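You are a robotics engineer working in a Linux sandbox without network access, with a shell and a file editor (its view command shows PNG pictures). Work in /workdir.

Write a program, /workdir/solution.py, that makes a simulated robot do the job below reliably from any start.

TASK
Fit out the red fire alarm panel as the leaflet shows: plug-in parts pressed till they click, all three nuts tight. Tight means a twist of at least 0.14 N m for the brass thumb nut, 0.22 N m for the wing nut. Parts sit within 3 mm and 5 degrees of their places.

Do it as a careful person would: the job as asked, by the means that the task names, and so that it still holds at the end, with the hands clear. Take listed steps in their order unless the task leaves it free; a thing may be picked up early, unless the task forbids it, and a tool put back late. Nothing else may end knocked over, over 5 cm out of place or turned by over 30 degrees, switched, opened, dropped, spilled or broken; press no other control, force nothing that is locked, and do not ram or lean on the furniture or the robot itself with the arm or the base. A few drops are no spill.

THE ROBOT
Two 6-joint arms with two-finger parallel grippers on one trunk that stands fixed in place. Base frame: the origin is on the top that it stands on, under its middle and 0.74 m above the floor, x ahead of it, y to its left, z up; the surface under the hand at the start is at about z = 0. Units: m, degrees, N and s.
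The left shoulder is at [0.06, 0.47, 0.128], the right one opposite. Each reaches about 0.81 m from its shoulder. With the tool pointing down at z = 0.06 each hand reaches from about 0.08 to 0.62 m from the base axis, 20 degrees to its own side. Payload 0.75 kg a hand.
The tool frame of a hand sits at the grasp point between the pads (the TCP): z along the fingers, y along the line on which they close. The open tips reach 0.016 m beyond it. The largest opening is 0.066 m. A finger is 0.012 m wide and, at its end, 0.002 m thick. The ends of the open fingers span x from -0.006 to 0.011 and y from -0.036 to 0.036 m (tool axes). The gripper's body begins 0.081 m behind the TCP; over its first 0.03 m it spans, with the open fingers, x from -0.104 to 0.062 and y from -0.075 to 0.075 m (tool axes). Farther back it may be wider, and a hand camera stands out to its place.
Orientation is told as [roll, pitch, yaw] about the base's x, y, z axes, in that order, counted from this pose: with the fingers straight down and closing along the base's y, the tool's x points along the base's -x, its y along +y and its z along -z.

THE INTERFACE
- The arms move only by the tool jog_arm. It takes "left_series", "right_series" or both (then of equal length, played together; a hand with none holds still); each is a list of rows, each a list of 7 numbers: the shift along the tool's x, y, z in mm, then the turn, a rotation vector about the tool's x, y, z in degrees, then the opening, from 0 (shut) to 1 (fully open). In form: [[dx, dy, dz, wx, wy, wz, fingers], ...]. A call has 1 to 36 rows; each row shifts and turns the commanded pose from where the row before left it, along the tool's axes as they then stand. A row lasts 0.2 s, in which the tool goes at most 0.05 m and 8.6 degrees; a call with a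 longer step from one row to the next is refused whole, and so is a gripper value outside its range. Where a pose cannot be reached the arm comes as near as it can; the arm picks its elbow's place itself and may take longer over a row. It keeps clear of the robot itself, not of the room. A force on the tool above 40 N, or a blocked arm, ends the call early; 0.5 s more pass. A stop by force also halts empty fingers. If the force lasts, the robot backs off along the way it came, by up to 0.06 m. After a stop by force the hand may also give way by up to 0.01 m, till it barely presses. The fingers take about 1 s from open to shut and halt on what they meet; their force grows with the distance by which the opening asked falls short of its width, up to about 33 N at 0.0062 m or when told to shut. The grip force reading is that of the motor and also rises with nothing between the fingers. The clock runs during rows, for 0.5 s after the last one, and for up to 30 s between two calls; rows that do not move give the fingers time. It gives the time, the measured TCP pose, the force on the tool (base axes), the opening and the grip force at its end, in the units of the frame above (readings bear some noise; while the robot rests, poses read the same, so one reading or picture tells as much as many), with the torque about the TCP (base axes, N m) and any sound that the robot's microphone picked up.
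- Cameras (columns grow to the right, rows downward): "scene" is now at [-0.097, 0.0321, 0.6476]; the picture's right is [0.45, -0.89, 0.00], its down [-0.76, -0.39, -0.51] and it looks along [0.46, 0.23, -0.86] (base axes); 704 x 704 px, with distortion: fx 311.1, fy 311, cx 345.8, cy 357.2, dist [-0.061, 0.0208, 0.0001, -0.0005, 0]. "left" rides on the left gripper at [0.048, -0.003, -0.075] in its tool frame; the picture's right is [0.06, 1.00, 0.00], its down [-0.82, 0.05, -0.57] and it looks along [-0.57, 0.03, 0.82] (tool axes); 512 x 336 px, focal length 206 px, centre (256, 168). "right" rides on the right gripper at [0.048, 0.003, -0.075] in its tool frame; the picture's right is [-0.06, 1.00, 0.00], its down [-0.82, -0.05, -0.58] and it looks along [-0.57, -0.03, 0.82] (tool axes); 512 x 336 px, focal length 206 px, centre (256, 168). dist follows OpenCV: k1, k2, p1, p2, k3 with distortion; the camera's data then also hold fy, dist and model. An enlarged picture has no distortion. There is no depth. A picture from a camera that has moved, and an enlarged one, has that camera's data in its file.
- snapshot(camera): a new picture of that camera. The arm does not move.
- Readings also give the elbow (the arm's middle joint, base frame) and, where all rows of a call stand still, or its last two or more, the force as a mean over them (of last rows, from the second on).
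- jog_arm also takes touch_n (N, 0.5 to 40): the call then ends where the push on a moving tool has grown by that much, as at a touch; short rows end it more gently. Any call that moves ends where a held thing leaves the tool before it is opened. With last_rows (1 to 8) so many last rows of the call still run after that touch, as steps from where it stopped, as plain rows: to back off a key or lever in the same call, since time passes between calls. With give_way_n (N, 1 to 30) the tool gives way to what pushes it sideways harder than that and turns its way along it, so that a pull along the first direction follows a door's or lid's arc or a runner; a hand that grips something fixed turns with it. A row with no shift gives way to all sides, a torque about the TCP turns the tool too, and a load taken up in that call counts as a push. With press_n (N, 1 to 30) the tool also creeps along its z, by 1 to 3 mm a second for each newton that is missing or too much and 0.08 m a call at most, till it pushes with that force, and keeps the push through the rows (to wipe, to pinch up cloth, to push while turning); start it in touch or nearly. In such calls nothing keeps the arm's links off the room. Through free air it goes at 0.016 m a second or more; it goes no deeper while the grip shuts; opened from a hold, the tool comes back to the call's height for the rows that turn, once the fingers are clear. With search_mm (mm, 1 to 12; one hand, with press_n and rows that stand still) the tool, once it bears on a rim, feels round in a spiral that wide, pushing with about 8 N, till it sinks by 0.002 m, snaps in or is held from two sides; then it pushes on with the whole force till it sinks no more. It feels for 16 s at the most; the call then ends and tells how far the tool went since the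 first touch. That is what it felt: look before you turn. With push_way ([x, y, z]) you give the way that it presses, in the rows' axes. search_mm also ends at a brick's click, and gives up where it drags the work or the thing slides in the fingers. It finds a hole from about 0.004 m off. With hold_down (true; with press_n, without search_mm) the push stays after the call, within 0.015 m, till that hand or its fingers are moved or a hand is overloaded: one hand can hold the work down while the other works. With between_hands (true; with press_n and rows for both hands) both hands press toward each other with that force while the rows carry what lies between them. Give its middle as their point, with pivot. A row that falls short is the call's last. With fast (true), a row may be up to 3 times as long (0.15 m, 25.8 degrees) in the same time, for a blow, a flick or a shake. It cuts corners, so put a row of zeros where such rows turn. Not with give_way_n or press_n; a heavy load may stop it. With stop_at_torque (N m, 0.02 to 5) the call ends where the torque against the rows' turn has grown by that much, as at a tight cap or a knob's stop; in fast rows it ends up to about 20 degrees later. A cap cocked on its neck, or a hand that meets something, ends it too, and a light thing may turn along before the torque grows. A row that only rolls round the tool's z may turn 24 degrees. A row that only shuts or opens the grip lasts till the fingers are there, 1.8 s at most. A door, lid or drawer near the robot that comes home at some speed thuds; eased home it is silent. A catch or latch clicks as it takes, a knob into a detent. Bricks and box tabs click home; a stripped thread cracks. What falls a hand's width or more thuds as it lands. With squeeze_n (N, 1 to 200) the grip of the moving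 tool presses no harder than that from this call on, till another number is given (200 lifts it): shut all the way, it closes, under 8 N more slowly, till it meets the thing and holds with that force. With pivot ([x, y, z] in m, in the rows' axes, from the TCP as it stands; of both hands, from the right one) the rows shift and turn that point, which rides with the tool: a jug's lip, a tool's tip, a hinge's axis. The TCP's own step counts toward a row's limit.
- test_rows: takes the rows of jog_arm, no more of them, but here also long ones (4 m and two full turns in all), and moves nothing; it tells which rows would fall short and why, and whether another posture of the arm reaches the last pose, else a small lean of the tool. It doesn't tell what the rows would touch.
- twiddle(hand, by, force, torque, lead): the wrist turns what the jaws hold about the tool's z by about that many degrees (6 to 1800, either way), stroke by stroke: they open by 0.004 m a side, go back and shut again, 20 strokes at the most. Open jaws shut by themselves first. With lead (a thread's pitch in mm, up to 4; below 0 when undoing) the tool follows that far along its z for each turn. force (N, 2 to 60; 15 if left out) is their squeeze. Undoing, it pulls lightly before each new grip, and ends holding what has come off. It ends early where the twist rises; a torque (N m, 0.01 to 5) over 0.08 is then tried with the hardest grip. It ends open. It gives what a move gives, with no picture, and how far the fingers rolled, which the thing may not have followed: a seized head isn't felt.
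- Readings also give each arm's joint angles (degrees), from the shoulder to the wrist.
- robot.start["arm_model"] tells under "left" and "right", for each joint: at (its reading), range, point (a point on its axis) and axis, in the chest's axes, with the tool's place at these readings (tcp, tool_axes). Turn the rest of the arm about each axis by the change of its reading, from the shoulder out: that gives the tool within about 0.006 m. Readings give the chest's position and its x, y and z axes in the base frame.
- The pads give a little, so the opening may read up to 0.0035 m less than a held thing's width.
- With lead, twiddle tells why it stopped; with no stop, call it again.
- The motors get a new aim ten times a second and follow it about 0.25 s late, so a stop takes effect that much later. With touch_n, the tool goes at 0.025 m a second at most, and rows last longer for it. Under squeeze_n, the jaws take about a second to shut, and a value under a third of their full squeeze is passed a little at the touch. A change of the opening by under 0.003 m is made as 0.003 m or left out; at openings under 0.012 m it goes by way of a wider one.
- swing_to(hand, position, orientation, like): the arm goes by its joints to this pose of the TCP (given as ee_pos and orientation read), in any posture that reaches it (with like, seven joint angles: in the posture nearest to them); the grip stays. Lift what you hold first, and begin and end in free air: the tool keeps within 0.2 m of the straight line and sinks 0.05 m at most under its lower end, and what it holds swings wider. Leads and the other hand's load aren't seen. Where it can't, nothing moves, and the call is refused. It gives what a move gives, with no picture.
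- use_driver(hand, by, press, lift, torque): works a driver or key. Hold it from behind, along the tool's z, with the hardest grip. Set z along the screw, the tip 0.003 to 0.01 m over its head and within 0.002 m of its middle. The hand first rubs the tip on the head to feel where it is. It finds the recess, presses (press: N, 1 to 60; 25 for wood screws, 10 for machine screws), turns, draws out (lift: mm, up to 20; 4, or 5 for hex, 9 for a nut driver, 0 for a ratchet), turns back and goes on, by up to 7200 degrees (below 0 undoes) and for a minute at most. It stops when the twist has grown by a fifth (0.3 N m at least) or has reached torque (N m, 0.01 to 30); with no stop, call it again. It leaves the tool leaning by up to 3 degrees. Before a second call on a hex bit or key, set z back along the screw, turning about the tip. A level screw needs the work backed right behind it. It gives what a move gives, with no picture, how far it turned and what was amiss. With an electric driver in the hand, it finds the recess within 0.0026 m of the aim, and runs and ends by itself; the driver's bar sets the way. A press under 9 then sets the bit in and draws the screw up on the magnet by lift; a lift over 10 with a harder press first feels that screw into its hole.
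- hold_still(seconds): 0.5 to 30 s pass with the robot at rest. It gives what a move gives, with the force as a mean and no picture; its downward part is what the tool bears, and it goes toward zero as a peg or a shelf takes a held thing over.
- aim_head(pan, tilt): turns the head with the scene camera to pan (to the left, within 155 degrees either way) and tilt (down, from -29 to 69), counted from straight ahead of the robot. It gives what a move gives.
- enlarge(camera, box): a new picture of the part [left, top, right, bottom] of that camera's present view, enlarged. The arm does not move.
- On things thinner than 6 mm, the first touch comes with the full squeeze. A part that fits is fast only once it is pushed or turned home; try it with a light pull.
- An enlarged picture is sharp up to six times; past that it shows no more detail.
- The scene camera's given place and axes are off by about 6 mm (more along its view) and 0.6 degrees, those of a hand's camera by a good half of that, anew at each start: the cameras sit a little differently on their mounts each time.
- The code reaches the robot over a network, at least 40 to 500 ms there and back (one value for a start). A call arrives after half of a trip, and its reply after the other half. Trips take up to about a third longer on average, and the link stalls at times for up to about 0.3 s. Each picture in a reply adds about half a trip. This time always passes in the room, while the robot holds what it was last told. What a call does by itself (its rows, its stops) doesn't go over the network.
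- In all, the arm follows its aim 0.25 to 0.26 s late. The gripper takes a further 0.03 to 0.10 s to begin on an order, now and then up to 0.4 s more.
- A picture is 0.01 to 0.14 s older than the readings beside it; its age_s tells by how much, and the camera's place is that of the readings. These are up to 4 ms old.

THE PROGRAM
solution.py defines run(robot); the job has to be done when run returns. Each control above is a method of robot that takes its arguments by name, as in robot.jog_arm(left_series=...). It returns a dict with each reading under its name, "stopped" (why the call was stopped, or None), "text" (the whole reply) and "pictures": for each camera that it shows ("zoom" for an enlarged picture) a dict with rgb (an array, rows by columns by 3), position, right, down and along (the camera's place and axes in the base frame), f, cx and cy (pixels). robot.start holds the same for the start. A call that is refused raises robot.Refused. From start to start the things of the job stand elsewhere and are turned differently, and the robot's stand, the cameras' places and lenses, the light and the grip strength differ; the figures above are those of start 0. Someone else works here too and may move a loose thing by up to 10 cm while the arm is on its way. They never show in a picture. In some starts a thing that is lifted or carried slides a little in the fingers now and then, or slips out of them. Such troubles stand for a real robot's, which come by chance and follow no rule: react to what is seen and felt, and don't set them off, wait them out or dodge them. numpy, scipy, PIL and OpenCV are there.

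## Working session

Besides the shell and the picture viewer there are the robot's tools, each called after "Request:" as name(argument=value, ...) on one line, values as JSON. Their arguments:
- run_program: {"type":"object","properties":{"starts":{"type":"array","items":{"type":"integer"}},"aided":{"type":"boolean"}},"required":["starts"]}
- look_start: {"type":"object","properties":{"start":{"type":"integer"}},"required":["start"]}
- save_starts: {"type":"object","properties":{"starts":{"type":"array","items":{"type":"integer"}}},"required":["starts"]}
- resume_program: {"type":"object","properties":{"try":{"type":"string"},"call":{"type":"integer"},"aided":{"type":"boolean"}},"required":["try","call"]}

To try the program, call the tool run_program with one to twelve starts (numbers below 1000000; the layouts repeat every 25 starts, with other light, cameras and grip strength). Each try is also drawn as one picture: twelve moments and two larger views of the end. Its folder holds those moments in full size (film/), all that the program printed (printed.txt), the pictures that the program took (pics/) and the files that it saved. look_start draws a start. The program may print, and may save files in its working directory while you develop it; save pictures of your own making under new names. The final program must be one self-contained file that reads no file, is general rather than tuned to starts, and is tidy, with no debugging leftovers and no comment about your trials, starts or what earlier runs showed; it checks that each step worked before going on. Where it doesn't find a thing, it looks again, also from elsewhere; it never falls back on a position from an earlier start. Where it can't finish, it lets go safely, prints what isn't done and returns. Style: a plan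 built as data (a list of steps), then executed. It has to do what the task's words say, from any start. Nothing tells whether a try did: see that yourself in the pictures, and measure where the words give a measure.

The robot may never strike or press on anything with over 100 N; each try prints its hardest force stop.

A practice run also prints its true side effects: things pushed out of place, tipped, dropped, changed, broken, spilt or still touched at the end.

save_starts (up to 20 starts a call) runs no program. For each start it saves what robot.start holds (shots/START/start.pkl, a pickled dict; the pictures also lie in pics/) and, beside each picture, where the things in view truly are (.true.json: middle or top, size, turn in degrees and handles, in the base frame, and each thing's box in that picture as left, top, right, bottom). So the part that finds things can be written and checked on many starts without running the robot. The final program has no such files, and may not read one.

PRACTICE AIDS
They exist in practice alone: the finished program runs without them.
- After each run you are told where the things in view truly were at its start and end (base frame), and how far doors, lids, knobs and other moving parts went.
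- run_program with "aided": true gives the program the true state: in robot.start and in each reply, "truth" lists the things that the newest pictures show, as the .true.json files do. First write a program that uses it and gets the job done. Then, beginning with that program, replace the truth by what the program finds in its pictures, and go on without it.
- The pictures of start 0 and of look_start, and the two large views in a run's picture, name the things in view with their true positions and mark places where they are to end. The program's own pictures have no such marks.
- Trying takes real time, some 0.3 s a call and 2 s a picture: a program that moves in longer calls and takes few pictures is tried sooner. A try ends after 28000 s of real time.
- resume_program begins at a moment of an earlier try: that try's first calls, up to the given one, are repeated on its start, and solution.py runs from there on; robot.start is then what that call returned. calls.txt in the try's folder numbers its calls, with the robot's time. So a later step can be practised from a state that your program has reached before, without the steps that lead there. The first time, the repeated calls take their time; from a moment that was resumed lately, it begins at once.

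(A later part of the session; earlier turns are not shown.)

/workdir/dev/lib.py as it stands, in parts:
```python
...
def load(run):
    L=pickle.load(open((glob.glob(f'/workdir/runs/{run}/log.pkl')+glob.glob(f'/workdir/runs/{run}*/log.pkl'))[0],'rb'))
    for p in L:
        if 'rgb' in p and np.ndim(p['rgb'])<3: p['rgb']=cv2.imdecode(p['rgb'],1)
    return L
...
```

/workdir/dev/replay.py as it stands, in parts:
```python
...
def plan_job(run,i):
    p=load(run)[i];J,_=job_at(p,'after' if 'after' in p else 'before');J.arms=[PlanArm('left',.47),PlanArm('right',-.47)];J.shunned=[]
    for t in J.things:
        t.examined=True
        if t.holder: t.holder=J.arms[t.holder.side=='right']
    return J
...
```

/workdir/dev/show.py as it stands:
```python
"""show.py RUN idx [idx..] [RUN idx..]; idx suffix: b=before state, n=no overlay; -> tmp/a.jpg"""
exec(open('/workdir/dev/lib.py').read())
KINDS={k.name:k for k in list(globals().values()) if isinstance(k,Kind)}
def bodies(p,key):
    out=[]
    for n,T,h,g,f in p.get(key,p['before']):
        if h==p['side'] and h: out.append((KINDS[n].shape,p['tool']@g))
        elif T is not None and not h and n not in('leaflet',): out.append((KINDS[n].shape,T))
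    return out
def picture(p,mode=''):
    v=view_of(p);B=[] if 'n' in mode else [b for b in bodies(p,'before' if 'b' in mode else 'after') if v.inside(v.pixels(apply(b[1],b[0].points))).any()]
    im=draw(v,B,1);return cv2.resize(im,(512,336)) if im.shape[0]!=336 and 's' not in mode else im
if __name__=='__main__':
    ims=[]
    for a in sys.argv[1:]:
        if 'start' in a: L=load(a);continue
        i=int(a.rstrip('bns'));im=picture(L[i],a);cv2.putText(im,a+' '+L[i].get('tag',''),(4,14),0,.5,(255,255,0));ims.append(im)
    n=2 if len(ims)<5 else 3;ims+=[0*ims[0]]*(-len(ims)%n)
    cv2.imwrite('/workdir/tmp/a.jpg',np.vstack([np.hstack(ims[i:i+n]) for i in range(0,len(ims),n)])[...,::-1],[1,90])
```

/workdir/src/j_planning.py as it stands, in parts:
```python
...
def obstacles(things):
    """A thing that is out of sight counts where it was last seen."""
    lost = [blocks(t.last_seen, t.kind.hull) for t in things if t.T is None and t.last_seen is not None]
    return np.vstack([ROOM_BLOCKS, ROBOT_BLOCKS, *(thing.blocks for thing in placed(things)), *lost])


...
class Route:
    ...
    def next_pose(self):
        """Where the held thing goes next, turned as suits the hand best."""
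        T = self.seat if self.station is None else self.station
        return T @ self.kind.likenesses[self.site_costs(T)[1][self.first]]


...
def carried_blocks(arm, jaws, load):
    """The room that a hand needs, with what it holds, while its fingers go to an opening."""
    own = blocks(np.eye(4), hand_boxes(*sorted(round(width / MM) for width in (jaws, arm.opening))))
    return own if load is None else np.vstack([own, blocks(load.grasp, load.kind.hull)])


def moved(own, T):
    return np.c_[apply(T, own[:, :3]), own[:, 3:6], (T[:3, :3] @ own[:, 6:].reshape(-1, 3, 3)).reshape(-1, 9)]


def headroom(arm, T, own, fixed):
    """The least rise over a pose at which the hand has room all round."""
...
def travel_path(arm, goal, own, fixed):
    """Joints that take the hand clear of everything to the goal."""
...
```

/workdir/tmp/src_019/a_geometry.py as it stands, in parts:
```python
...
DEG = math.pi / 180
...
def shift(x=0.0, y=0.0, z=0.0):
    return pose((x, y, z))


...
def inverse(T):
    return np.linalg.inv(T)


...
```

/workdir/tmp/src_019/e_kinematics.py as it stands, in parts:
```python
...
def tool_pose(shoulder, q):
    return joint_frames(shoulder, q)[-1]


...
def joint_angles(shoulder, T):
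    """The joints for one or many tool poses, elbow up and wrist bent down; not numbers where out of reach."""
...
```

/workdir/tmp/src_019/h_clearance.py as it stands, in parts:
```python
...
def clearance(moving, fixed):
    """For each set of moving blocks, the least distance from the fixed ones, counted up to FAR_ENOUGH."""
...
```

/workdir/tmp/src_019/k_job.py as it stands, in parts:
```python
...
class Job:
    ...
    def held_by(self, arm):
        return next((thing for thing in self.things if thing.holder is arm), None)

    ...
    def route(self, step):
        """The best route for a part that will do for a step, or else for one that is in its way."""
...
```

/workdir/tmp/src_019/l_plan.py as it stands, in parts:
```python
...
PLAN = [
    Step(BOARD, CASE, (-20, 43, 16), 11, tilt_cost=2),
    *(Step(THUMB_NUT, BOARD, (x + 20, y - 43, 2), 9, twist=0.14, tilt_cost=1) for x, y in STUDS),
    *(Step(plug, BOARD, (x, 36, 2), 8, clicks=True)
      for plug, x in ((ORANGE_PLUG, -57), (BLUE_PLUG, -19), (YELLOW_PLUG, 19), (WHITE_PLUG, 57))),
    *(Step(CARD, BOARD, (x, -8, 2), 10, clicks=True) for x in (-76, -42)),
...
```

```bash
cd /workdir && cat > tmp/t13.py <<'E'
exec(open('/workdir/dev/replay.py').read())
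L=load('019_start7');p=L[248]
J=plan_job('019_start7',248)
A=J.arms[0];A.joints=joint_angles(A.shoulder,p['tool']);A.tool=p['tool'];A.opening=p['opening'];A.jaws=0
A.sweep=lambda b,a:[]
t=J.held_by(A);t.width=24
print(A.joints/DEG,t.grasp)
r=J.route(PLAN[13]);print(r.cost,r.station)
goal=shift(z=.03)@r.next_pose()@inverse(t.grasp)
print(goal,joint_angles(A.shoulder,goal)/DEG)
fixed=obstacles(J.things);own=carried_blocks(A,A.opening,t)
print(headroom(A,A.tool,own,fixed),headroom(A,goal,own,fixed))
q=joint_angles(A.shoulder,goal)
try: print(len(travel_path(A,q,own,fixed)))
except Trouble as e: print(e)
for a in np.linspace(0,1,11):
    qq=A.joints+a*(q-A.joints);T=tool_pose(A.shoulder,qq);c=moved(own,T)
    g=[clearance(c[None],fixed[i:i+1])[0] for i in range(len(fixed))];print(a,T[:3,3],min(g),np.argmin(g),fixed[np.argmin(g)][:6])
E
python3 tmp/t13.py; grep -n "ROBOT_BLOCKS" src/*.py; sed -n 1,75p src/i_survey.py
```

```text
[-111.01     1.616  138.316   44.807   69.448 -141.151] [[ 0.002 -0.704  0.71  -0.005]
 [-1.    -0.003  0.     0.   ]
 [ 0.002 -0.71  -0.704  0.025]
 [ 0.     0.     0.     1.   ]]
4.799968134726107 [[ 0.    -1.     0.     0.28 ]
 [ 1.     0.     0.     0.   ]
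 [ 0.     0.     1.     0.004]
 [ 0.     0.     0.     1.   ]]
[[ 0.704  0.003  0.71   0.266]
 [ 0.002 -1.     0.002 -0.   ]
 [ 0.71   0.    -0.704  0.056]
 [ 0.     0.     0.     1.   ]] [-82.244  33.289  86.577  51.317  64.393  72.382]
0.0 0.0
no clear way for the left arm
0.0 [0.11  0.231 0.058] 0.012 0 [ 0.25  0.   -0.05  0.75  1.5   0.05]
0.1 [0.113 0.204 0.059] 0.012 0 [ 0.25  0.   -0.05  0.75  1.5   0.05]
0.2 [0.119 0.176 0.059] 0.012 0 [ 0.25  0.   -0.05  0.75  1.5   0.05]
0.30000000000000004 [0.128 0.149 0.059] -0.0012742812256408527 2 [-0.03  0.    0.38  0.07  0.05  0.32]
0.4 [0.14  0.123 0.06 ] -0.01969910276570456 2 [-0.03  0.    0.38  0.07  0.05  0.32]
0.5 [0.154 0.098 0.059] -0.02157734408276238 2 [-0.03  0.    0.38  0.07  0.05  0.32]
0.6000000000000001 [0.172 0.075 0.059] -0.03568899585109875 2 [-0.03  0.    0.38  0.07  0.05  0.32]
0.7000000000000001 [0.192 0.053 0.059] -0.05093261407734824 2 [-0.03  0.    0.38  0.07  0.05  0.32]
0.8 [0.214 0.033 0.058] -0.04067137321916747 2 [-0.03  0.    0.38  0.07  0.05  0.32]
0.9 [0.239 0.015 0.057] -0.014593117124204275 2 [-0.03  0.    0.38  0.07  0.05  0.32]
1.0 [ 0.266 -0.     0.056] 0.012 0 [ 0.25  0.   -0.05  0.75  1.5   0.05]
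src/i_survey.py:7:ROBOT_BLOCKS = blocks(np.eye(4), spans([span(5, 0, 100, 100, 0, 15), span(-20, 0, 100, 66, 0, 250)]
src/i_survey.py:108:        return self.paint(corners_of(np.vstack([ROBOT_BLOCKS, *(thing.blocks for thing in things)])), True)
src/j_planning.py:21:    return np.vstack([ROOM_BLOCKS, ROBOT_BLOCKS, *(thing.blocks for thing in placed(things)), *lost])
# ---------------------------------------------------------------------------
# Finding things: pictures are laid onto a map of the bench, on which colour and edges tell where to look closer.
# ---------------------------------------------------------------------------

SUPPORTS, FACING_ROBOT = (MAT, REST, CASE, BOARD), (LEAFLET, NEIGHBOUR)
WORKPLACE_HALF_WIDTH = 0.57
ROBOT_BLOCKS = blocks(np.eye(4), spans([span(5, 0, 100, 100, 0, 15), span(-20, 0, 100, 66, 0, 250)]
                                       + [span(60, y, *size) for y in (-470, 470)
                                          for size in ((204, 130, 0, 12), (130, 204, 0, 12), (124, 124, 0, 100))]))


class Thing:
    """One thing on the bench. T is its pose, or None while that is not known.

    While a hand holds it, grasp is its pose in the tool's frame, and gripped that pose as it was planned."""

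    def __init__(self, kind):
        self.kind, self.T = kind, None
        self.votes, self.examined, self.fitted, self.wound, self.secured = None, False, False, False, False
        self.holder, self.grasp, self.gripped, self.width, self.askew = None, None, None, 0, False
        self.last_seen, self.misses, self.failures = None, [], 0

    def doubt(self):
        """It was not seen where it should be: it is looked at once more if it had been examined, else sought."""
        if not self.examined:
            self.misses.append(self.middle)
            self.last_seen, self.T = self.T, None
        self.examined = False

    @property
    def shape(self):
        """A block's marks count once it is known which way up it is."""
        return self.kind.shape if self.kind.marked and self.votes is None else self.kind.close

    @property
    def middle(self):
        return apply(self.T, self.kind.middle)

    @property
    def body(self):
        return self.shape, self.T

    @property
    def blocks(self):
        return blocks(self.T, self.kind.hull)


def placed(things):
    return [thing for thing in things if thing.T is not None and not thing.holder]


def bodies_near(things, point, reach=0.07):
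    return [t.body for t in placed(things) if norm(t.middle - point) < reach + norm(t.kind.size) / 2]


def ground_at(things, point):
    """The height of what a loose part at this spot would lie on."""
    levels = [0.0]
    for thing in placed(things):
        if thing.kind in SUPPORTS and (np.abs(apply(inverse(thing.T), point)[:2]) < thing.kind.hull[0, 3:5]).all():
            levels.append(thing.T[2, 3] + 2 * thing.kind.hull[0, 5])
    return max(levels)


class Survey:
    CELL, LEVEL, CORNER, CELLS = 1.5 * MM, 0.01, np.array([-0.02, -0.64]), (489, 999)
    GOOD, FAIR, SURE = 0.33, 0.42, 0.52

    def __init__(self, views, things):
        self.views, self.things = views, things
        self.points = self.point(np.moveaxis(np.indices(self.CELLS, np.float32), 0, -1))
        self.source, margin = np.full(self.CELLS, -1, np.int8), np.zeros(self.CELLS, np.float32)
        tones = np.zeros((*self.CELLS, 3), np.float32)
        for i, view in enumerate(views):
            pixels = view.pixels(self.points)
```

```bash
cd /workdir && for k in $(seq 0 11); do awk -v k=$k '/^STEP/{s=$2" "$3" "$4} /\* push_home/{print k, s, "push_home"} /^TROUBLE/{print k, s, $0}' runs/019_start$k/trace.txt | cut -c1-110 | uniq -c | head -14; done
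```

```text
      1 0 11 buzzer 0.01636s TROUBLE the buzzer did not enter its seat #189 [0.64]
      1 1 14 display 0.01868s TROUBLE the right arm was stopped: stopped in row 17 (right hand): the held thing left t
      8 2 6 white plug TROUBLE no place for the white plug #127 [0.44, 0.56, 0.55, 0.45]
      1 3 15 power supply TROUBLE the left arm was stopped: stopped in row 6 (left hand): the held thing left the tool
      1 4 4 blue plug push_home
      1 4 4 blue plug TROUBLE the blue plug is not in its seat #110 [0.32, 0.4, 0.5, 0.35]
      1 5 2 thumb nut TROUBLE the right arm was stopped: stopped in row 6 (right hand): the held thing left the tool; 
      1 5 3 orange plug TROUBLE the orange plug is not where it was #104 [0.12, 0.14, 0.09, 0.12]
      1 5 6 white plug push_home
      1 5 10 relay 0.01598s TROUBLE the relay is not where it was #221 [0.22, 0.32, 0.16, 0.37]
      1 5 11 buzzer 0.01737s TROUBLE the right arm was stopped: stopped in row 3 (right hand): the force on the tool p
      1 5 11 buzzer 0.01737s push_home
      1 6 3 orange plug TROUBLE the orange plug did not enter its seat #90 [0.67]
      1 6 8 card 0.0995s push_home
      1 6 8 card 0.0995s TROUBLE the card is not in its seat #159 [0.22, 0.1, 0.25, 0.11]
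      1 6 8 card 0.0995s TROUBLE the card is not where it was #161 [0.27, 0.35, 0.31, 0.35]
      1 7 5 yellow plug TROUBLE the yellow plug did not enter its seat #126 [0.63]
      1 7 8 card 0.01076s TROUBLE the left arm was stopped: stopped in row 3 (left hand): the force on the tool passed
      1 7 8 card 0.01076s push_home
      1 7 8 card 0.01076s TROUBLE the card is not in its seat #163 [0.28, 0.22, 0.26, 0.24]
      1 7 8 card 0.01076s TROUBLE no way to handle the card #165 [0.37, 0.43, 0.39, 0.41]
     16 7 13 fuse 0.01687s TROUBLE no clear way for the left arm #248 [0.73]
     16 7 14 display 0.01790s TROUBLE no clear way for the left arm #248 [0.73]
     16 7 15 power supply TROUBLE no clear way for the left arm #248 [0.73]
     16 7 16 battery 0.01905s TROUBLE no clear way for the left arm #248 [0.73]
     16 7 17 battery 0.01957s TROUBLE no clear way for the left arm #248 [0.73]
     16 7 18 strap 0.02011s TROUBLE no clear way for the left arm #248 [0.73]
     24 7 19 wing nut TROUBLE no clear way for the left arm #248 [0.73]
      1 8 7 card 0.0973s push_home
      1 8 7 card 0.0973s TROUBLE the card is not in its seat #141 [0.31, 0.3, 0.29, 0.35]
      1 8 7 card 0.0973s TROUBLE the card is not where it was #143 [0.3, 0.32, 0.29, 0.25]
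      1 8 7 card 0.0973s push_home
      1 8 7 card 0.0973s TROUBLE the card is not in its seat #162 [0.29, 0.31, 0.32, 0.35]
      1 8 7 card 0.0973s TROUBLE the fingers missed the card #166 [0.42, 0.4, 0.32, 0.4]
      1 8 7 card 0.0973s TROUBLE the fingers missed the card #170 [0.4, 0.41, 0.38]
      1 8 7 card 0.0973s TROUBLE the card is not where it was #177 [0.25, 0.31, 0.34, 0.27]
      1 8 7 card 0.0973s TROUBLE the fingers missed the card #181 [0.33, 0.34, 0.28, 0.34]
      1 8 7 card 0.0973s TROUBLE the card is not where it was #189 [0.34, 0.39, 0.37, 0.36]
      1 8 8 card 0.01256s TROUBLE the card is not where it was #192 [0.23, 0.2, 0.2, 0.17]
      1 8 8 card 0.01256s TROUBLE the card is not where it was #196 [0.38, 0.3, 0.35, 0.34]
      1 8 8 card 0.01256s TROUBLE no way to handle the card #198 [0.43, 0.46, 0.0, 0.42]
      1 8 8 card 0.01256s TROUBLE no way to handle the card #212 [0.62, 0.62, 0.62, 0.6]
      1 9 1 thumb nut TROUBLE the thumb nut is not where it was #50 [0.04, 0.04, 0.04, 0.03]
      1 9 3 orange plug TROUBLE the orange plug did not enter its seat #113 [0.66]
      1 11 3 orange plug TROUBLE the orange plug did not enter its seat #98 [0.66]
      1 11 7 card 0.01050s TROUBLE the card is not where it was #154 [0.2, 0.22, 0.17, 0.3]
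      1 11 7 card 0.01050s TROUBLE no way to handle the card #166 [0.54, 0.27, 0.27, 0.58]
      1 11 7 card 0.01050s TROUBLE no way to handle the card #180 [0.59, 0.59, 0.59, 0.59]
      1 11 7 card 0.01050s TROUBLE no way to handle the card #194 [0.6, 0.6, 0.6, 0.6]
      1 11 7 card 0.01050s TROUBLE no way to handle the card #208 [0.66, 0.66, 0.66, 0.65]
      1 11 7 card 0.01050s TROUBLE no way to handle the card #222 [0.66, 0.66, 0.66, 0.65]
      1 11 7 card 0.01050s TROUBLE no way to handle the card #236 [0.66, 0.66, 0.66, 0.65]
      1 11 7 card 0.01050s TROUBLE no way to handle the card #250 [0.59, 0.59, 0.59, 0.6]
      1 11 8 card 0.01457s TROUBLE no way to handle the card #264 [0.66, 0.66, 0.66, 0.65]
      1 11 8 card 0.01457s TROUBLE no way to handle the card #278 [0.59, 0.6, 0.6, 0.6]
      1 11 8 card 0.01457s TROUBLE no way to handle the card #292 [0.66, 0.66, 0.66, 0.65]
      1 11 8 card 0.01457s TROUBLE no card is in sight #360 [0.01, 0.01, 0.01, 0.01]
      1 11 8 card 0.01457s TROUBLE no card is in sight #418 [0.01, 0.01, 0.0, 0.01]
```

```bash
cd /workdir && a=$(grep -n "^STEP 4 " runs/019_start4/trace.txt | cut -d: -f1); b=$(grep -n "^STEP 5 " runs/019_start4/trace.txt | cut -d: -f1); sed -n ${a},${b}p runs/019_start4/trace.txt | grep -v "swing\| n=1 \|grip" | cut -c1-170 | head -70
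```

```text
STEP 4 blue plug 0.0632s
 route blue plug r station  cost 12.6 w=24 cpu 46
   640s l n=17 d=[-196.5  447.8  214.5] err=[-0.6  2.7  0.2  0.3 -0.3  0.3] F=[7.6 0.6 6. ]   
 * examine
   643s r n=11 d=[ 165.9  245.2 -207.8] err=[ 3.2  1.8  1.  -0.1  0.  -0.1] F=[-10.2  -6.3  -0.8]   
  sight #99 [0.73, 0.72, 0.73, 0.67] [-4.8  2.8  5.6  1.6 -1.1  0.5] at [ 473.2 -234.    12.2] low 5.3
   marks None [10.  6.  0. -8.] FLIP
 route blue plug r station  cost 11.1 w=24 cpu 48
 * pick
   650s r n=13 d=[ 58.2  23.6 -25.4] err=[-0.2  2.2  0.7  0.1 -0.1 -0.1] F=[1.5 1.2 4.8]   
  sight #100 [0.76, 0.76, 0.76, 0.69] [ 0.3 -0.3 -1.3 -0.4  0.5 -0.1] at [ 473.6 -234.3   11. ] low 4.2
   652s r n=3 d=[  0.1  -1.7 -22.6] err=[-0.6 -0.5  1.3  0.2  0.  -0.1] F=[0.1 3.  5.1]   
  sight #101 [0.69, 0.68] [-1.8 -0.2  1.2 -0.3  1.  -0.5] at [ 471.8 -234.5   12.2] low 5.7
   658s r n=5 d=[-1.2  1.4 39.6] err=[-1.2  1.4 -0.4 -0.   0.2 -0.1] F=[-0.8 -1.1 -8.4]   
  held #102 [0.75] [-1.   0.1  1.4 -0.2 -0.9 -0.2] o=22.8
 route blue plug r station  cost 7.4 w=24 cpu 49
 * set_down
   660s r n=2 d=[ 0.2 -0.2  8.7] err=[ 0.2 -0.2  0.7 -0.  -0.1  0. ] F=[ 0.8 -1.7 -8.8]   
   665s r n=21 d=[-374.6  381.8  -23.6] err=[-1.3 -1.4 -4.5 -0.5  0.1  0. ] F=[1.3 0.9 4.4]   
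  held #103 [0.79] [-1.8  0.1 -1.8  0.2 -7.2 -0.5] o=22.8
   668s r n=4 d=[  0.7   1.  -18.5] err=[-0.1 -0.5 -0.4 -0.3 -0.2  0.2] F=[-1.1 -0.2  4.8]   
  let go [ 0.   0.   4.   0.3 -0.1 -0.1]
   675s r n=5 d=[-0.4  0.4 38.5] err=[-0.5  0.4 -1.5 -0.1  0.1  0. ] F=[-0.6  0.6 -7.2]   
 route blue plug l seat  cost 3.5 w=13 cpu 50
   680s r n=23 d=[ 154.6 -647.7  232.4] err=[ 1.3  3.6 -1.5  0.2 -0.3  0.2] F=[ 8.2 -0.1  6. ]   
 * pick
   684s l n=13 d=[-149.5 -335.2 -231.9] err=[ 2.5  0.9  0.7  0.2 -0.1 -0.2] F=[ 0.9 -1.2  5.5]   
  sight #104 [0.32, 0.84, 0.84, 0.8] [-3.9 -1.4  0.   0.  -0.1 -3.2] at [ 76.6 159.4  10.5] low 0.0
   687s l n=4 d=[ -5.1  -1.4 -26.3] err=[-0.1  0.6 -1.1  0.1 -0.   0.1] F=[ 0.5 -0.6  5.3]   
  sight #105 [0.74, 0.66] [ 0.3  0.1  0.5  1.8 -2.6 -0. ] at [ 77.  159.5  11. ] low -0.2
   692s l n=5 d=[ 1.4 -0.6 40.7] err=[ 1.4 -0.6  0.7 -0.2 -0.1 -0.2] F=[-0.3  0.  -9.5]   
  held #106 [0.77] [-1.7 -0.   1.9  0.4 -3.7  0. ] o=11.9
 route blue plug l seat  cost 1.3 w=13 cpu 50
 * insert
   696s l n=13 d=[ 348.  -139.4   11.5] err=[-0.5 -0.5  2.9  0.3 -0.3 -0.2] F=[-13.3  14.3  -2.9]   
  held #107 [0.8] [-0.1  0.   0.1 -0.1  0.1  0.1] o=11.9
   marks [10.  6.  0. -8.] [20. 16.  0. -8.] 
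  panel #107 [(0.2, 543), (0.76, 655), (0.76, 652)] [-7.4  8.7  0.3 -0.1  0.1 -2.1]
   699s l n=3 d=[ -7.5   9.3 -16.9] err=[-0.5  0.  -0.6  0.2 -0.2  0.3] F=[ 14.6 -15.8  -1.5]   
  held #108 [0.8] [ 0.   0.  -0.1 -0.1  0.   0.1] o=11.9
  panel #108 [(0.74, 1099)] [ 0.  -0.  -0.1 -0.   0.1  0. ]
  held #109 [0.81] [ 0.2  0.1 -0.  -0.2  0.6  0.2] o=11.9
  entered h 3.3 tilt 18
  let go [-1.1  2.6 -4.2 -0.3  1.   0.1]
   715s l n=5 d=[ 0.1 -0.5 41.9] err=[-1.  -0.4  1.9 -0.2  0.3 -0.1] F=[-3.   0.2 -8.4]   
 * push_home
   717s l n=4 d=[ -2.1  -3.7 -10.9] err=[-1.3 -0.2  1.5 -0.1  0.2  0.1] F=[-13.8  16.2  -2.8]   
  panel #110 [(0.75, 779)] [-0.2  0.  -0.5  0.1  0.1  0.1]
TROUBLE the blue plug is not in its seat #110 [0.32, 0.4, 0.5, 0.35]
 * recover
   721s l n=5 d=[ 0.4  0.7 31.3] err=[ 0.4  0.7  1.3 -0.2 -0.3 -0. ] F=[-0.9  0.8 -7.3]   
 route blue plug l seat  cost 2.6 w=13 cpu 52
 * examine
   725s l n=15 d=[-26.3  -7.3  -9.5] err=[-0.9  0.3 -1.3 -0.2  0.2  0. ] F=[ 11.  -19.6   0.6]   
  sight #112 [0.15, 0.33, 0.34, 0.32, 0.35, 0.51, 0.36, 0.31, 0.33, 0.44, 0.44, 0.72, 0.73, 0.52, 0.46] [  -2.5    5.4   -6.1    5.3  -26.5 -176.3] at [424.2  23.9  32.7]
   marks None [ 20.  10. -10.   0.] FLIP
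 route blue plug l seat  cost 3.3 w=13 cpu 52
 * pick
   730s l n=17 d=[ 25.7  16.5 -17.6] err=[ 1.3  1.2 -1.2 -0.1 -0.2 -0.1] F=[ 2.5 -2.4  4.8]   
  sight #113 [0.77, 0.77, 0.77] [ 1.8 -0.3  0.5 -0.3  0.6 -0.7] at [426.   23.6  33.2] low 18.9
   733s l n=3 d=[  3.6  -1.1 -14.8] err=[ 1.3  1.1  1.6 -0.2 -0.3 -0. ] F=[-6.2  5.5  3.5]   
  sight #114 [0.63] [-0.3 -0.   0.6  0.1  0.5 -0.3] at [425.7  23.6  33.7] low 19.5
   739s l n=5 d=[-0.1  1.4 39.6] err=[-0.1  1.4 -0.4  0.2  0.1 -0.3] F=[-0.1 -0.3 -8.5]   
  held #115 [0.73] [-0.  -0.   0.6  0.2  0.4  0.3] o=11.9
 route blue plug l seat  cost 1.3 w=13 cpu 53
 * insert
   741s l n=5 d=[  0.1  -7.8 -10.9] err=[-0.7 -0.3 -1.   0.1 -0.1 -0. ] F=[-13.5  14.8  -2. ]   
  held #116 [0.79] [-0.1  0.1  0.7 -0.2  1.   0. ] o=11.9
   marks [ 20.  10. -10.   0.] [ 30.  20. -10.   0.] 
  panel #116 [(0.79, 513)] [-0.2  0.   0.2 -0.  -0.1  0. ]
```

```bash
cd /workdir && cat src/d_vision.py
```

```text
# ---------------------------------------------------------------------------
# Vision: shapes are matched to the edges of pictures.
# ---------------------------------------------------------------------------

def tone(rgb):
    """Colours on a scale where equal ratios look about equally far apart."""
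    return np.log(np.asarray(rgb, np.float32) + np.float32(22))


def chroma(tones):
    return tones - tones.mean(-1, keepdims=True)


def dye_share(chromas, dye):
    """How much of a hue there is in colours, from 0 to 1."""
    hue = unit(chroma(tone(dye)))
    along = chromas @ hue
    return np.clip((along - np.linalg.norm(chromas - along[..., None] * hue, axis=-1) - 0.03) / 0.3, 0, 1)


def edge_maps(tones, faint):
    """How much edge there is in each of eight directions; a slope as small as faint counts half."""
    gx, gy = cv2.Scharr(tones, -1, 1, 0) / 32, cv2.Scharr(tones, -1, 0, 1) / 32
    xx, xy, yy = (gx * gx).sum(2), (gx * gy).sum(2), (gy * gy).sum(2)
    strength = np.hypot(xx - yy, 2 * xy)
    strength = strength / (strength + np.float32(faint) ** 2)
    angle = np.arctan2(2 * xy, xx - yy)
    maps = [strength * np.maximum(np.cos(angle - np.float32(k * math.pi / 4)), 0) ** 2 for k in range(8)]
    return [cv2.GaussianBlur(m, (0, 0), 0.7) for m in maps]


def camera_pose(picture):
    axes = np.stack([picture["right"], picture["down"], picture["along"]], 1)
    return pose(picture["position"], Rotation.from_matrix(axes).as_matrix())


class View:
    """A picture without distortion, its camera's pose, and (shape, pose) pairs that may hide things in it."""

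    def __init__(self, picture, T=None, screens=()):
        self.rgb = np.asarray(picture["rgb"])
        self.height, self.width = self.rgb.shape[:2]
        self.f = picture["f"]
        self.centre = np.array([picture["cx"], picture["cy"]]) - 0.5
        self.T = camera_pose(picture) if T is None else T
        self.screens = list(screens)
        self.reading = None

    @property
    @functools.lru_cache(maxsize=4)
    def tones(self):
        return cv2.GaussianBlur(tone(self.rgb), (0, 0), 0.8)

    def grain(self):
        steps = np.linalg.norm(self.tones[::4, 2::4] - self.tones[::4, :-2:4], axis=2) / 2
        return max(float(np.median(steps)), 0.003)

    @functools.lru_cache(maxsize=3)
    def stain(self, dye):
        """How much of a hue each pixel has, once the colour cast is taken off."""
        chromas = chroma(self.tones)
        some = chromas[::4, ::4].reshape(-1, 3)
        return dye_share(chromas - np.average(some, 0, np.exp(-100 * (some ** 2).sum(1)) + 1e-9), dye).astype(np.float32)

    def pixels(self, points):
        q = (np.asarray(points) - self.T[:3, 3]) @ self.T[:3, :3]
        return self.centre + self.f * q[..., :2] / np.maximum(q[..., 2:], 1e-3)

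    def depth(self, points):
        return (np.asarray(points) - self.T[:3, 3]) @ self.T[:3, 2]

    def rays(self, pixels):
        flat = (np.asarray(pixels) - self.centre) / self.f
        return np.concatenate([flat, np.ones_like(flat[..., :1])], -1) @ self.T[:3, :3].T

    def on_level(self, pixels, z):
        rays = self.rays(pixels)
        return self.T[:3, 3] + rays * ((z - self.T[2, 3]) / rays[..., 2:])

    def inside(self, pixels, margin=3):
        return ((pixels > margin) & (pixels < np.array([self.width, self.height]) - 1 - margin)).all(-1)

    def sample(self, image, pixels):
        grid = np.asarray(pixels, np.float32)
        grid = grid if grid.ndim == 3 else grid[:, None]
        values = cv2.remap(image, grid[..., 0], grid[..., 1], cv2.INTER_LINEAR, borderMode=cv2.BORDER_REPLICATE)
        return values if np.ndim(pixels) == 3 else values[:, 0]

    def behind(self, bodies, pixels, blur):
        """Which of these pixels lie within the outlines of some bodies."""
        mask = np.zeros((self.height, self.width), np.uint8)
        for shape, T in bodies:
            for solid in shape.solids:
                cv2.fillConvexPoly(mask, cv2.convexHull(self.pixels(apply(T, solid.corners)).astype(np.int32)), 1)
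        return self.sample(cv2.dilate(mask, np.ones((blur, blur))), pixels) > 0

    def cast(self, pixels, bodies):
        """What each pixel would show: depth, number of the body and of its solid, colour and face normal."""
        count = len(pixels)
        depth, which, part = np.full(count, 9.0), np.full(count, -1), np.full(count, -1)
        colour, normal = np.zeros((count, 3)), np.zeros((count, 3))
        rays = self.rays(pixels)
        for number, (shape, T) in enumerate(bodies):
            corners = apply(T, shape.boxes)
            spots = self.pixels(corners)
            low, high = spots.min(1), spots.max(1)
            ray, solid = np.nonzero((pixels[:, :1] > low[:, 0]) & (pixels[:, :1] < high[:, 0])
                                    & (pixels[:, 1:] > low[:, 1]) & (pixels[:, 1:] < high[:, 1]))
            if not len(ray):
                continue
            eye = apply(inverse(T), self.T[:3, 3])
            outside = (shape.planes[..., :3] @ eye + shape.planes[..., 3])[solid]
            rate = np.einsum("ijk,ik->ij", shape.planes[solid, :, :3], rays[ray] @ T[:3, :3])
            reach = -outside / np.where(np.abs(rate) < 1e-9, 1e-9, rate)
            entering = np.where(rate <= -1e-9, reach, -9.0)
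            face, near = entering.argmax(1), entering.max(1)
            hit = (near < np.where(rate > -1e-9, reach, 9.0).min(1)) & (near > 0) & (near < depth[ray])
            order = np.flatnonzero(hit)[np.argsort(-near[hit])]
            ray, solid = ray[order], solid[order]
            depth[ray], which[ray], part[ray] = near[order], number, solid
            colour[ray] = shape.colours[solid, face[order]]
            normal[ray] = shape.planes[solid, face[order], :3] @ T[:3, :3].T
        return depth, which, part, colour, normal

    @functools.lru_cache(maxsize=2)
    def slope(self, scale, dye=None):
        """The edge maps at a reduced size; where a dye is sought, half of them is its own edges."""
        def small(image):
            return np.atleast_3d(cv2.resize(image, None, fx=1 / scale, fy=1 / scale, interpolation=cv2.INTER_AREA))

        maps = edge_maps(small(self.tones), 0.012 + 2.5 * self.grain / scale)
        return [(a + b) / 2 for a, b in zip(maps, edge_maps(small(self.stain(dye)).repeat(3, 2), 0.12))] if dye else maps


def pixel_grid(view, low, high):
    pixels = np.stack(np.meshgrid(*np.linspace(low, high, 70).T), -1).reshape(-1, 2)
    return pixels[view.inside(pixels)]


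class Outline:
    """The edge points of a shape that a view should show, with the change of colour across each."""

    def __init__(self, view, shape, T, others=(), most=700):
        R = T[:3, :3]
        eye = apply(inverse(T), view.T[:3, 3])
        sight = unit(eye - shape.points)
        front_a, front_b = (sight * shape.face_a).sum(1) > 0, (sight * shape.face_b).sum(1) > 0
        bend = (shape.face_a * shape.face_b).sum(1)
        points = apply(T, shape.points)
        pixels = view.pixels(points)
        wanted = (front_a ^ front_b) | (front_a & front_b & (bend < 0.9))
        wanted &= view.inside(pixels) & (view.depth(points) > 0.02) & (np.abs((sight * shape.along).sum(1)) < 0.97)
        index = np.flatnonzero(wanted)
        if len(index) > 2 * most:
            index = index[np.linspace(0, len(index) - 1, 2 * most).astype(int)]
        points, pixels = points[index], pixels[index]
        along = unit(view.pixels(points + shape.along[index] @ R.T * 1e-4) - pixels)
        across = np.c_[-along[:, 1], along[:, 0]]
        bodies = [(shape, T), *others, *view.screens]
        probes = np.vstack([pixels - 1.3 * across, pixels + 1.3 * across, pixels])
        depth, which, part, colour, normal = (a.reshape(3, len(index), *a.shape[1:]) for a in view.cast(probes, bodies))
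        own = view.depth(points)
        depth = np.where((which == 0) & (part == shape.owner[index]), own, depth)
        shown = (depth[2] > own - 0.4 * MM) & (depth[:2] > own * (1 - 8 / view.f) - MM).all(0)
        shown &= (which <= len(others)).all(0)
        shades = tone(colour * (0.62 + 0.38 * np.clip(normal[..., 2:], -0.5, 1)))
        change = shades[1] - shades[0]
        bare = (which[:2] < 0).any(0)
        hue = chroma(shades)
        change[bare] = (hue[1] - hue[0])[bare]
        shown &= bare | (np.abs(change).max(1) > 0.01) | ((normal[0] * normal[1]).sum(1) < 0.9)
        shown &= (which[:2] >= 0).any(0)
        index = index[shown]
        outward = unit(shape.face_a[index] + shape.face_b[index])
        limb = unit(np.cross(sight[index], shape.along[index]))
        limb *= np.sign((limb * outward).sum(1))[:, None]
        bulge = np.where((front_a ^ front_b)[index, None], limb, outward)
        inward = (shape.face_a[index] + shape.face_b[index]) / np.maximum(1 + bend[index, None], 0.5)
        self.index = index
        self.points = apply(T, shape.points[index] + shape.bevel[index, None] * (bulge - inward))
        self.pixels, self.across, self.change = view.pixels(self.points), across[shown], change[shown]
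        self.weight = np.where(bare | (np.abs(change).max(1) > 0.2), 1.0, 0.6)[shown]
        self.view = view

    def measure(self, reach):
        """Finds the picture's edges across each point, up to so many pixels away."""
        view = self.view
        steps = np.arange(-reach - 2, reach + 3.0)
        line = self.pixels[:, None] + steps[:, None] * self.across[:, None]
        side = 1.5 * self.across[:, None, ::-1] * (1, -1)
        profile = sum(view.sample(view.tones, line + k * side) for k in (-1, 0, 1)) / 3
        slope = (profile[:, 2:] - profile[:, :-2]) / 2
        size = np.linalg.norm(slope, axis=2)
        before, here, after = size[:, :-2], size[:, 1:-1], size[:, 2:]
        peak = (here > before) & (here >= after)
        self.offsets = steps[2:-2] + np.clip(0.5 * (after - before) / np.maximum(2 * here - before - after, 1e-6), -1, 1)
        agree = (slope[:, 1:-1] * unit(self.change)[:, None]).sum(2) / (here + 1e-6)
        hue = chroma(self.change)
        despite_glare = (slope[:, 1:-1] * unit(hue)[:, None]).sum(2) / (0.35 * here + 0.01)
        agree = np.where(np.linalg.norm(hue, axis=1, keepdims=True) > 0.3, np.maximum(agree, despite_glare), agree)
        trust = 0.95 * np.minimum(np.linalg.norm(self.change, axis=1) / 0.7, 1)[:, None]
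        clear = here ** 2 / (here ** 2 + (0.006 + 2 * view.grain) ** 2) * (0.6 + 0.4 * here / (here + 0.1))
        self.votes = peak * clear * (1 - trust * np.clip(0.6 - agree, 0, 1))

    def rates(self, about):
        """Pixels across the edge for each of the six parts of a step of the shape."""
        view = self.view
        flat = (self.pixels - view.centre) / view.f
        push = np.c_[self.across, -(flat * self.across).sum(1)] @ view.T[:3, :3].T
        push *= (view.f / view.depth(self.points))[:, None]
        return np.c_[push, np.cross(self.points - about, push)]

    def match(self, moved, spread):
        """The likeliest edge offset for each point, and the faith in it."""
        odds = self.votes * np.exp(-0.5 * ((self.offsets - moved[:, None]) / spread) ** 2)
        total = odds.sum(1)
        return (odds * self.offsets).sum(1) / (total + 1e-9), self.weight * total / (total + 0.25)

    def agreement(self, moved, spread=1.0):
        return (self.votes * np.exp(-0.5 * ((self.offsets - moved[:, None]) / spread) ** 2)).max(1)


def doubt(position, angle, axes=None):
    """The stiffness that holds a fit to its guess, from the likely errors along and about each axis."""
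    stiffness = np.diag(1 / np.r_[np.broadcast_to(position, 3), np.broadcast_to(angle, 3)] ** 2)
    frame = np.kron(np.eye(2), np.eye(3) if axes is None else axes[:3, :3])
    return frame @ stiffness @ frame.T


class Fit:
    """A pose found in pictures: score is the share of the expected edges that are there."""

    def __init__(self, T, score=0.0, count=0, stiffness=None):
        self.T, self.score, self.count, self.stiffness = T, score, count, stiffness


def spill(view, shape, T, others):
    """The share of a shape's dye in the picture round it that lies outside it and belongs to nothing else."""
    corners = view.pixels(apply(T, shape.boxes.reshape(-1, 3)))
    margin = 7 * MM * view.f / max(float(view.depth(apply(T, shape.middle))), 0.02)
    pixels = pixel_grid(view, corners.min(0) - margin, corners.max(0) + margin)
    if not len(pixels):
        return 1.0
    own = view.behind([(shape, T)], pixels, 5)
    _, which, _, colour, _ = view.cast(pixels, [*others, *view.screens])
    foreign = (which >= len(others)) | (dye_share(chroma(tone(colour)), shape.dye) > 0.3)
    stain = view.sample(view.stain(shape.dye), pixels)
    return float((stain @ ~(own | foreign) + 3) / (stain @ (own | ~foreign) + 3))


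def refine(views, shape, T, stiffness, others=(), spreads=(3.0, 1.5, 0.9), guess=None):
    """Moves a shape (or one shape for each view) till its edges lie on those of the views."""
    guess = T if guess is None else guess
    shapes = shape if isinstance(shape, list) else [shape] * len(views)
    fit = Fit(T)
    for spread in spreads:
        outlines = [o for o in (Outline(v, s, T, others) for v, s in zip(views, shapes)) if len(o.points)]
        if sum(len(o.points) for o in outlines) < 8:
            return Fit(T)
        for outline in outlines:
            outline.measure(int(2.5 * spread + 2))
        rates = [o.rates(T[:3, 3]) for o in outlines]
        step, away = np.zeros(6), difference(T, guess)
        for _ in range(5):
            seen, pull = np.zeros((6, 6)), -stiffness @ away
            for outline, J in zip(outlines, rates):
                offset, faith = outline.match(J @ step, spread)
                faith = faith / (0.5 + spread) ** 2
                seen, pull = seen + (J.T * faith) @ J, pull + J.T @ (faith * offset)
            step = np.linalg.solve(seen + stiffness, pull)
        T = nudged(T, step)
        weights = np.concatenate([o.weight for o in outlines])
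        agree = np.concatenate([o.agreement(J @ step) for o, J in zip(outlines, rates)])
        fit = Fit(T, float(agree @ weights / weights.sum()), len(weights), seen)
    if shapes[-1].dye:
        fit.score -= max(spill(views[-1], shapes[-1], T, others) - 0.04, 0)
    return fit


def search(view, shape, poses, reach, others=(), grain=0.7 * MM, keep=3, level=True):
    """Slides each pose over the view by up to reach; gives the best few as (score, pose)."""
    found = []
    for T in poses:
        middle = apply(T, shape.middle)
        size = view.f / max(float(view.depth(middle)), 0.02)
        scale = int(np.clip(round(grain * size), 1, 10))
        outline = Outline(view, shape, T, others, most=160)
        if len(outline.points) < 8:
            continue
        maps = view.slope(scale, shape.dye)
        span = max(1, int(reach * size / scale))
        spots = np.rint((outline.pixels + 0.5) / scale - 0.5).astype(int)
        ways = np.rint(np.arctan2(outline.across[:, 1], outline.across[:, 0]) * 8 / math.pi).astype(int) % 8
        total = np.zeros((2 * span + 1, 2 * span + 1), np.float32)
        height, width = maps[0].shape
        for (u, v), way, weight in zip(spots, ways, outline.weight):
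            left, top = max(u - span, 0), max(v - span, 0)
            patch = maps[way][top:min(v + span + 1, height), left:min(u + span + 1, width)]
            top, left = top - v + span, left - u + span
            total[top:top + patch.shape[0], left:left + patch.shape[1]] += np.float32(weight) * patch
        total /= outline.weight.sum()
        for _ in range(min(keep, 2)):
            v, u = np.unravel_index(total.argmax(), total.shape)
            pixel = view.pixels(middle) + scale * np.array([u - span, v - span])
            there = view.on_level(pixel, middle[2]) if level else view.T[:3, 3] + view.rays(pixel) * view.depth(middle)
            found.append((float(total[v, u]), pose(there - middle) @ T))
            total[max(v - 3, 0):v + 4, max(u - 3, 0):u + 4] = 0
    return sorted(found, key=lambda f: -f[0])[:keep]


def fit_leaning(view, shape, fit, settle, others, grain):
    """Tries a thing tipped every way, as it is where it leans on something; settle fits it from a rough pose."""
    for tip in (24 * DEG, 12 * DEG):
        middle = apply(fit.T, shape.middle)
        poses = [nudged(fit.T, np.r_[0, 0, 0, tip * math.cos(a), tip * math.sin(a), spin * DEG], middle)
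                 for a in np.arange(8) * math.pi / 4 for spin in (-8, 8)]
        tipped = [settle(T) for _, T in search(view, shape, poses, 4 * MM + shape.size.max() / 10, others, grain, level=False)]
        fit = max([fit, *tipped], key=lambda f: f.score - 0.05 * (f is not fit))
    return fit


def mark_evidence(view, marked, T, others):
    """Above nothing where a view shows the marks that a block in this pose would show, below where it lacks them."""
    corners = view.pixels(apply(T, marked.boxes[0]))
    pixels = pixel_grid(view, corners.min(0), corners.max(0))
    depth, which, part, colour, normal = view.cast(pixels, [(marked, T), *others, *view.screens])
    odd = (part > 0) & (colour != marked.colours[0, 0]).any(1)
    local = apply(inverse(T), view.T[:3, 3] + view.rays(pixels) * depth[:, None])
    inner = (which == 0) & ((np.abs(local - marked.middle) > marked.size / 2 - 1.3 * MM).sum(1) < 2)
    tones, evidence = view.sample(view.tones, pixels), 0.0
    for face in (T[:3, 2], -T[:3, 1]):
        marks, plain = (inner & (normal @ face > 0.9) & wanted for wanted in (odd, part == 0))
        if min(marks.sum(), plain.sum()) > 15:
            oddness = np.linalg.norm(tones - np.median(tones[plain], axis=0), axis=1)
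            evidence += np.clip(oddness[marks].mean() - 0.6 * oddness[plain].mean() - 0.1, -0.1, 0.1) * min(marks.sum() / 60, 1)
    return evidence
```

```bash
cd /workdir && a=$(grep -n "held #108" runs/019_start4/trace.txt | cut -d: -f1); sed -n $((a+1)),$((a+26))p runs/019_start4/trace.txt | cut -c1-150; a=$(grep -n "held #117" runs/019_start4/trace.txt | cut -d: -f1); sed -n $((a+1)),$((a+22))p runs/019_start4/trace.txt | cut -c1-150; python3 dev/show.py 019_start4 109 110n 112n
```

```text
  panel #108 [(0.74, 1099)] [ 0.  -0.  -0.1 -0.   0.1  0. ]
   700s l n=1 d=[ 1.  -0.4 -0.6] err=[ 0.5 -0.5  1.9 -0.2 -0.2 -0.5] F=[ 14.7 -15.2   0.1]   
   701s l n=1 d=[-0.8  1.4 -4. ] err=[-0.3  0.7 -1.6  0.   0.1  0.2] F=[ 15.2 -15.8  -0.6]   
   701s l n=1 d=[ 0.2 -0.2 -0.3] err=[ 0.   0.5  0.1  0.   0.  -0.2] F=[ 15.4 -15.4  -0.4]   
   702s l n=1 d=[-0.  -0.1  0.2] err=[ 0.1  0.4  0.2 -0.   0.2  0.2] F=[ 0.7  0.3 -4.9]   
   703s l n=1 d=[-0.4 -0.3  0.2] err=[-0.3  0.1  0.4  0.2 -0.1  0.2] F=[ 7.5 -7.  -1.9]   
   704s l n=1 d=[ 0.7 -0.6 -0.3] err=[ 0.7 -0.5  2.  -0.1 -0.   0.2] F=[ 14.1 -13.6  -0.7]   
   705s l n=1 d=[-1.5  1.6 -2.7] err=[-0.9  1.1 -2.5  0.2  0.   0.1] F=[ 13.6 -13.9  -1.6]   
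   705s l n=1 d=[ 1. -0. -0.] err=[-0.2  1.3  1.1  0.2  0.2  0.1] F=[-13.9  14.1  -0.3]   
   706s l n=1 d=[ 1.5 -1.4  0.1] err=[ 1.2 -0.   1.2  0.1  0.1 -0.2] F=[-11.5  12.   -0.7]   
   707s l n=1 d=[-1.4 -0.6 -3.9] err=[-1.4 -0.6 -1.4  0.1  0.3  0. ] F=[0.1 1.5 8.4] push=2  
   709s l n=1 d=[-0.1  0.  -0.1] err=[-0.1  0.   2.4 -0.1  0.   0. ] F=[ 8.7 -6.7 15.1] push=2  
  held #109 [0.81] [ 0.2  0.1 -0.  -0.2  0.6  0.2] o=11.9
  entered h 3.3 tilt 18
   710s l n=1 d=[-0.  -0.1  0.1] err=[-0.  -0.1  1.1 -0.3  0.2  0.3] F=[ 3.1 -1.3 17.1] push=7  
   711s l n=1 d=[-0.4  3.3 -5.5] err=[-0.4  3.3 -4.5  0.5  0.3  0.2] F=[ 4.6 -1.8 22.2] push=12  
  let go [-1.1  2.6 -4.2 -0.3  1.   0.1]
   712s l n=1 d=[0.7 0.6 0.7] err=[0.7 0.6 0.7 0.2 0.2 0. ] F=[-7.   8.8 -5. ]   
   grip 20 -> 19.8 0.1 moved [-1.4 -1.1  0.6 -0.1  0.1 -0. ] 
   715s l n=5 d=[ 0.1 -0.5 41.9] err=[-1.  -0.4  1.9 -0.2  0.3 -0.1] F=[-3.   0.2 -8.4]   
 * push_home
   717s l n=4 d=[ -2.1  -3.7 -10.9] err=[-1.3 -0.2  1.5 -0.1  0.2  0.1] F=[-13.8  16.2  -2.8]   
   718s swing moved [ 0.8 -0.6  1.3] bias was [ 0.1  0.2 -0.3 -0.1  0.2  0. ] 
  panel #110 [(0.75, 779)] [-0.2  0.  -0.5  0.1  0.1  0.1]
TROUBLE the blue plug is not in its seat #110 [0.32, 0.4, 0.5, 0.35]
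 * recover
  panel #117 [(0.75, 926)] [ 0.  -0.   0.1 -0.1 -0.1 -0. ]
   745s l n=1 d=[-0.5 -3.2  0.2] err=[-0.4 -1.1  0.1  0.1  0.3 -0.2] F=[-13.7  16.   -2.2]   
   746s l n=1 d=[0.4 0.2 0. ] err=[-0.3 -0.7  0.1 -0.1  0.   0.1] F=[-4.7  5.3  1.3]   
  held #118 [0.77] [ 1.7 -0.  -1.4 -0.1  2.3 -0.1] o=11.9
  panel #118 [(0.75, 965)] [ 0.  -0.1  0.   0.   0.  -0. ]
   747s l n=1 d=[-0.9  0.7 -2.6] err=[-1.1 -0.4 -1.3 -0.2  0.  -0. ] F=[-15.   16.2  -2. ]   
   747s l n=1 d=[ 1.1  0.3 -0. ] err=[ 0.1  0.  -1.2  0.  -0.1  0.2] F=[-13.9  16.   -2.2]   
  held #119 [0.83] [-1.6  0.   1.3  0.  -2.4  0.1] o=11.9
  panel #119 [(0.72, 949)] [ 0.  -0.1 -0.2  0.   0.1 -0. ]
   748s l n=1 d=[-0.7 -0.9 -2.4] err=[-0.8 -0.8 -0.1  0.4  0.   0.2] F=[ 16.3 -18.9   0.4]   
   749s l n=1 d=[1.2 1.4 0.4] err=[ 0.5  0.8  1.2 -0.2 -0.  -0.1] F=[ 15.8 -17.7  -1.4]   
   750s l n=1 d=[-0.1 -1.4  0.2] err=[ 0.4 -0.7  1.4 -0.  -0.  -0. ] F=[ 14.  -14.1  -0.9]   
   751s l n=1 d=[-1.3 -0.5 -0.4] err=[-0.9 -1.1  1.  -0.1  0.   0.3] F=[ 15.3 -16.1  -0.2]   
   752s l n=1 d=[-0.1  0.4 -0.4] err=[-1.  -0.8  0.6 -0.   0.2  0.3] F=[ 14.4 -15.4  -0.9]   
   753s l n=1 d=[ 1.3  0.4 -1.1] err=[ 0.4 -0.4 -0.5 -0.1 -0.3 -0.2] F=[ 14.5 -16.6   0.5]   
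   753s l n=1 d=[-0.7  1.5  0.4] err=[-0.3  1.1  0.5  0.2  0.3  0. ] F=[ 3.8 -4.3 -4.2]   
   754s l n=1 d=[ 0.3 -0.3  0.3] err=[-0.   0.8  0.3  0.1  0.1  0. ] F=[ 3.5 -4.1 -3.8]   
   755s l n=1 d=[-0.5 -0.5  0.4] err=[-0.5  0.3  0.6  0.   0.1 -0. ] F=[-3.3  4.1 -5.3]   
   756s l n=1 d=[ 0.3 -0.9  0.2] err=[-0.1 -0.6  0.8  0.2 -0.1 -0.2] F=[ 2.2 -1.3 -2. ]   
   756s l n=1 d=[ 2.  -0.5  0.7] err=[ 1.9 -1.   1.5 -0.5 -0.4  0. ] F=[  8.3 -10.   -1.4]   
   758s l n=1 d=[ 1.  -0.2 -3.2] err=[ 1.  -0.2 -0.7  0.   0.   0.3] F=[ 3.  -3.2 10.7] push=2  
   759s l n=1 d=[ 0.4 -0.5  0. ] err=[ 0.4 -0.5  2.5 -0.2 -0.1  0.1] F=[ 1.8 -2.9 13. ] push=2  
```

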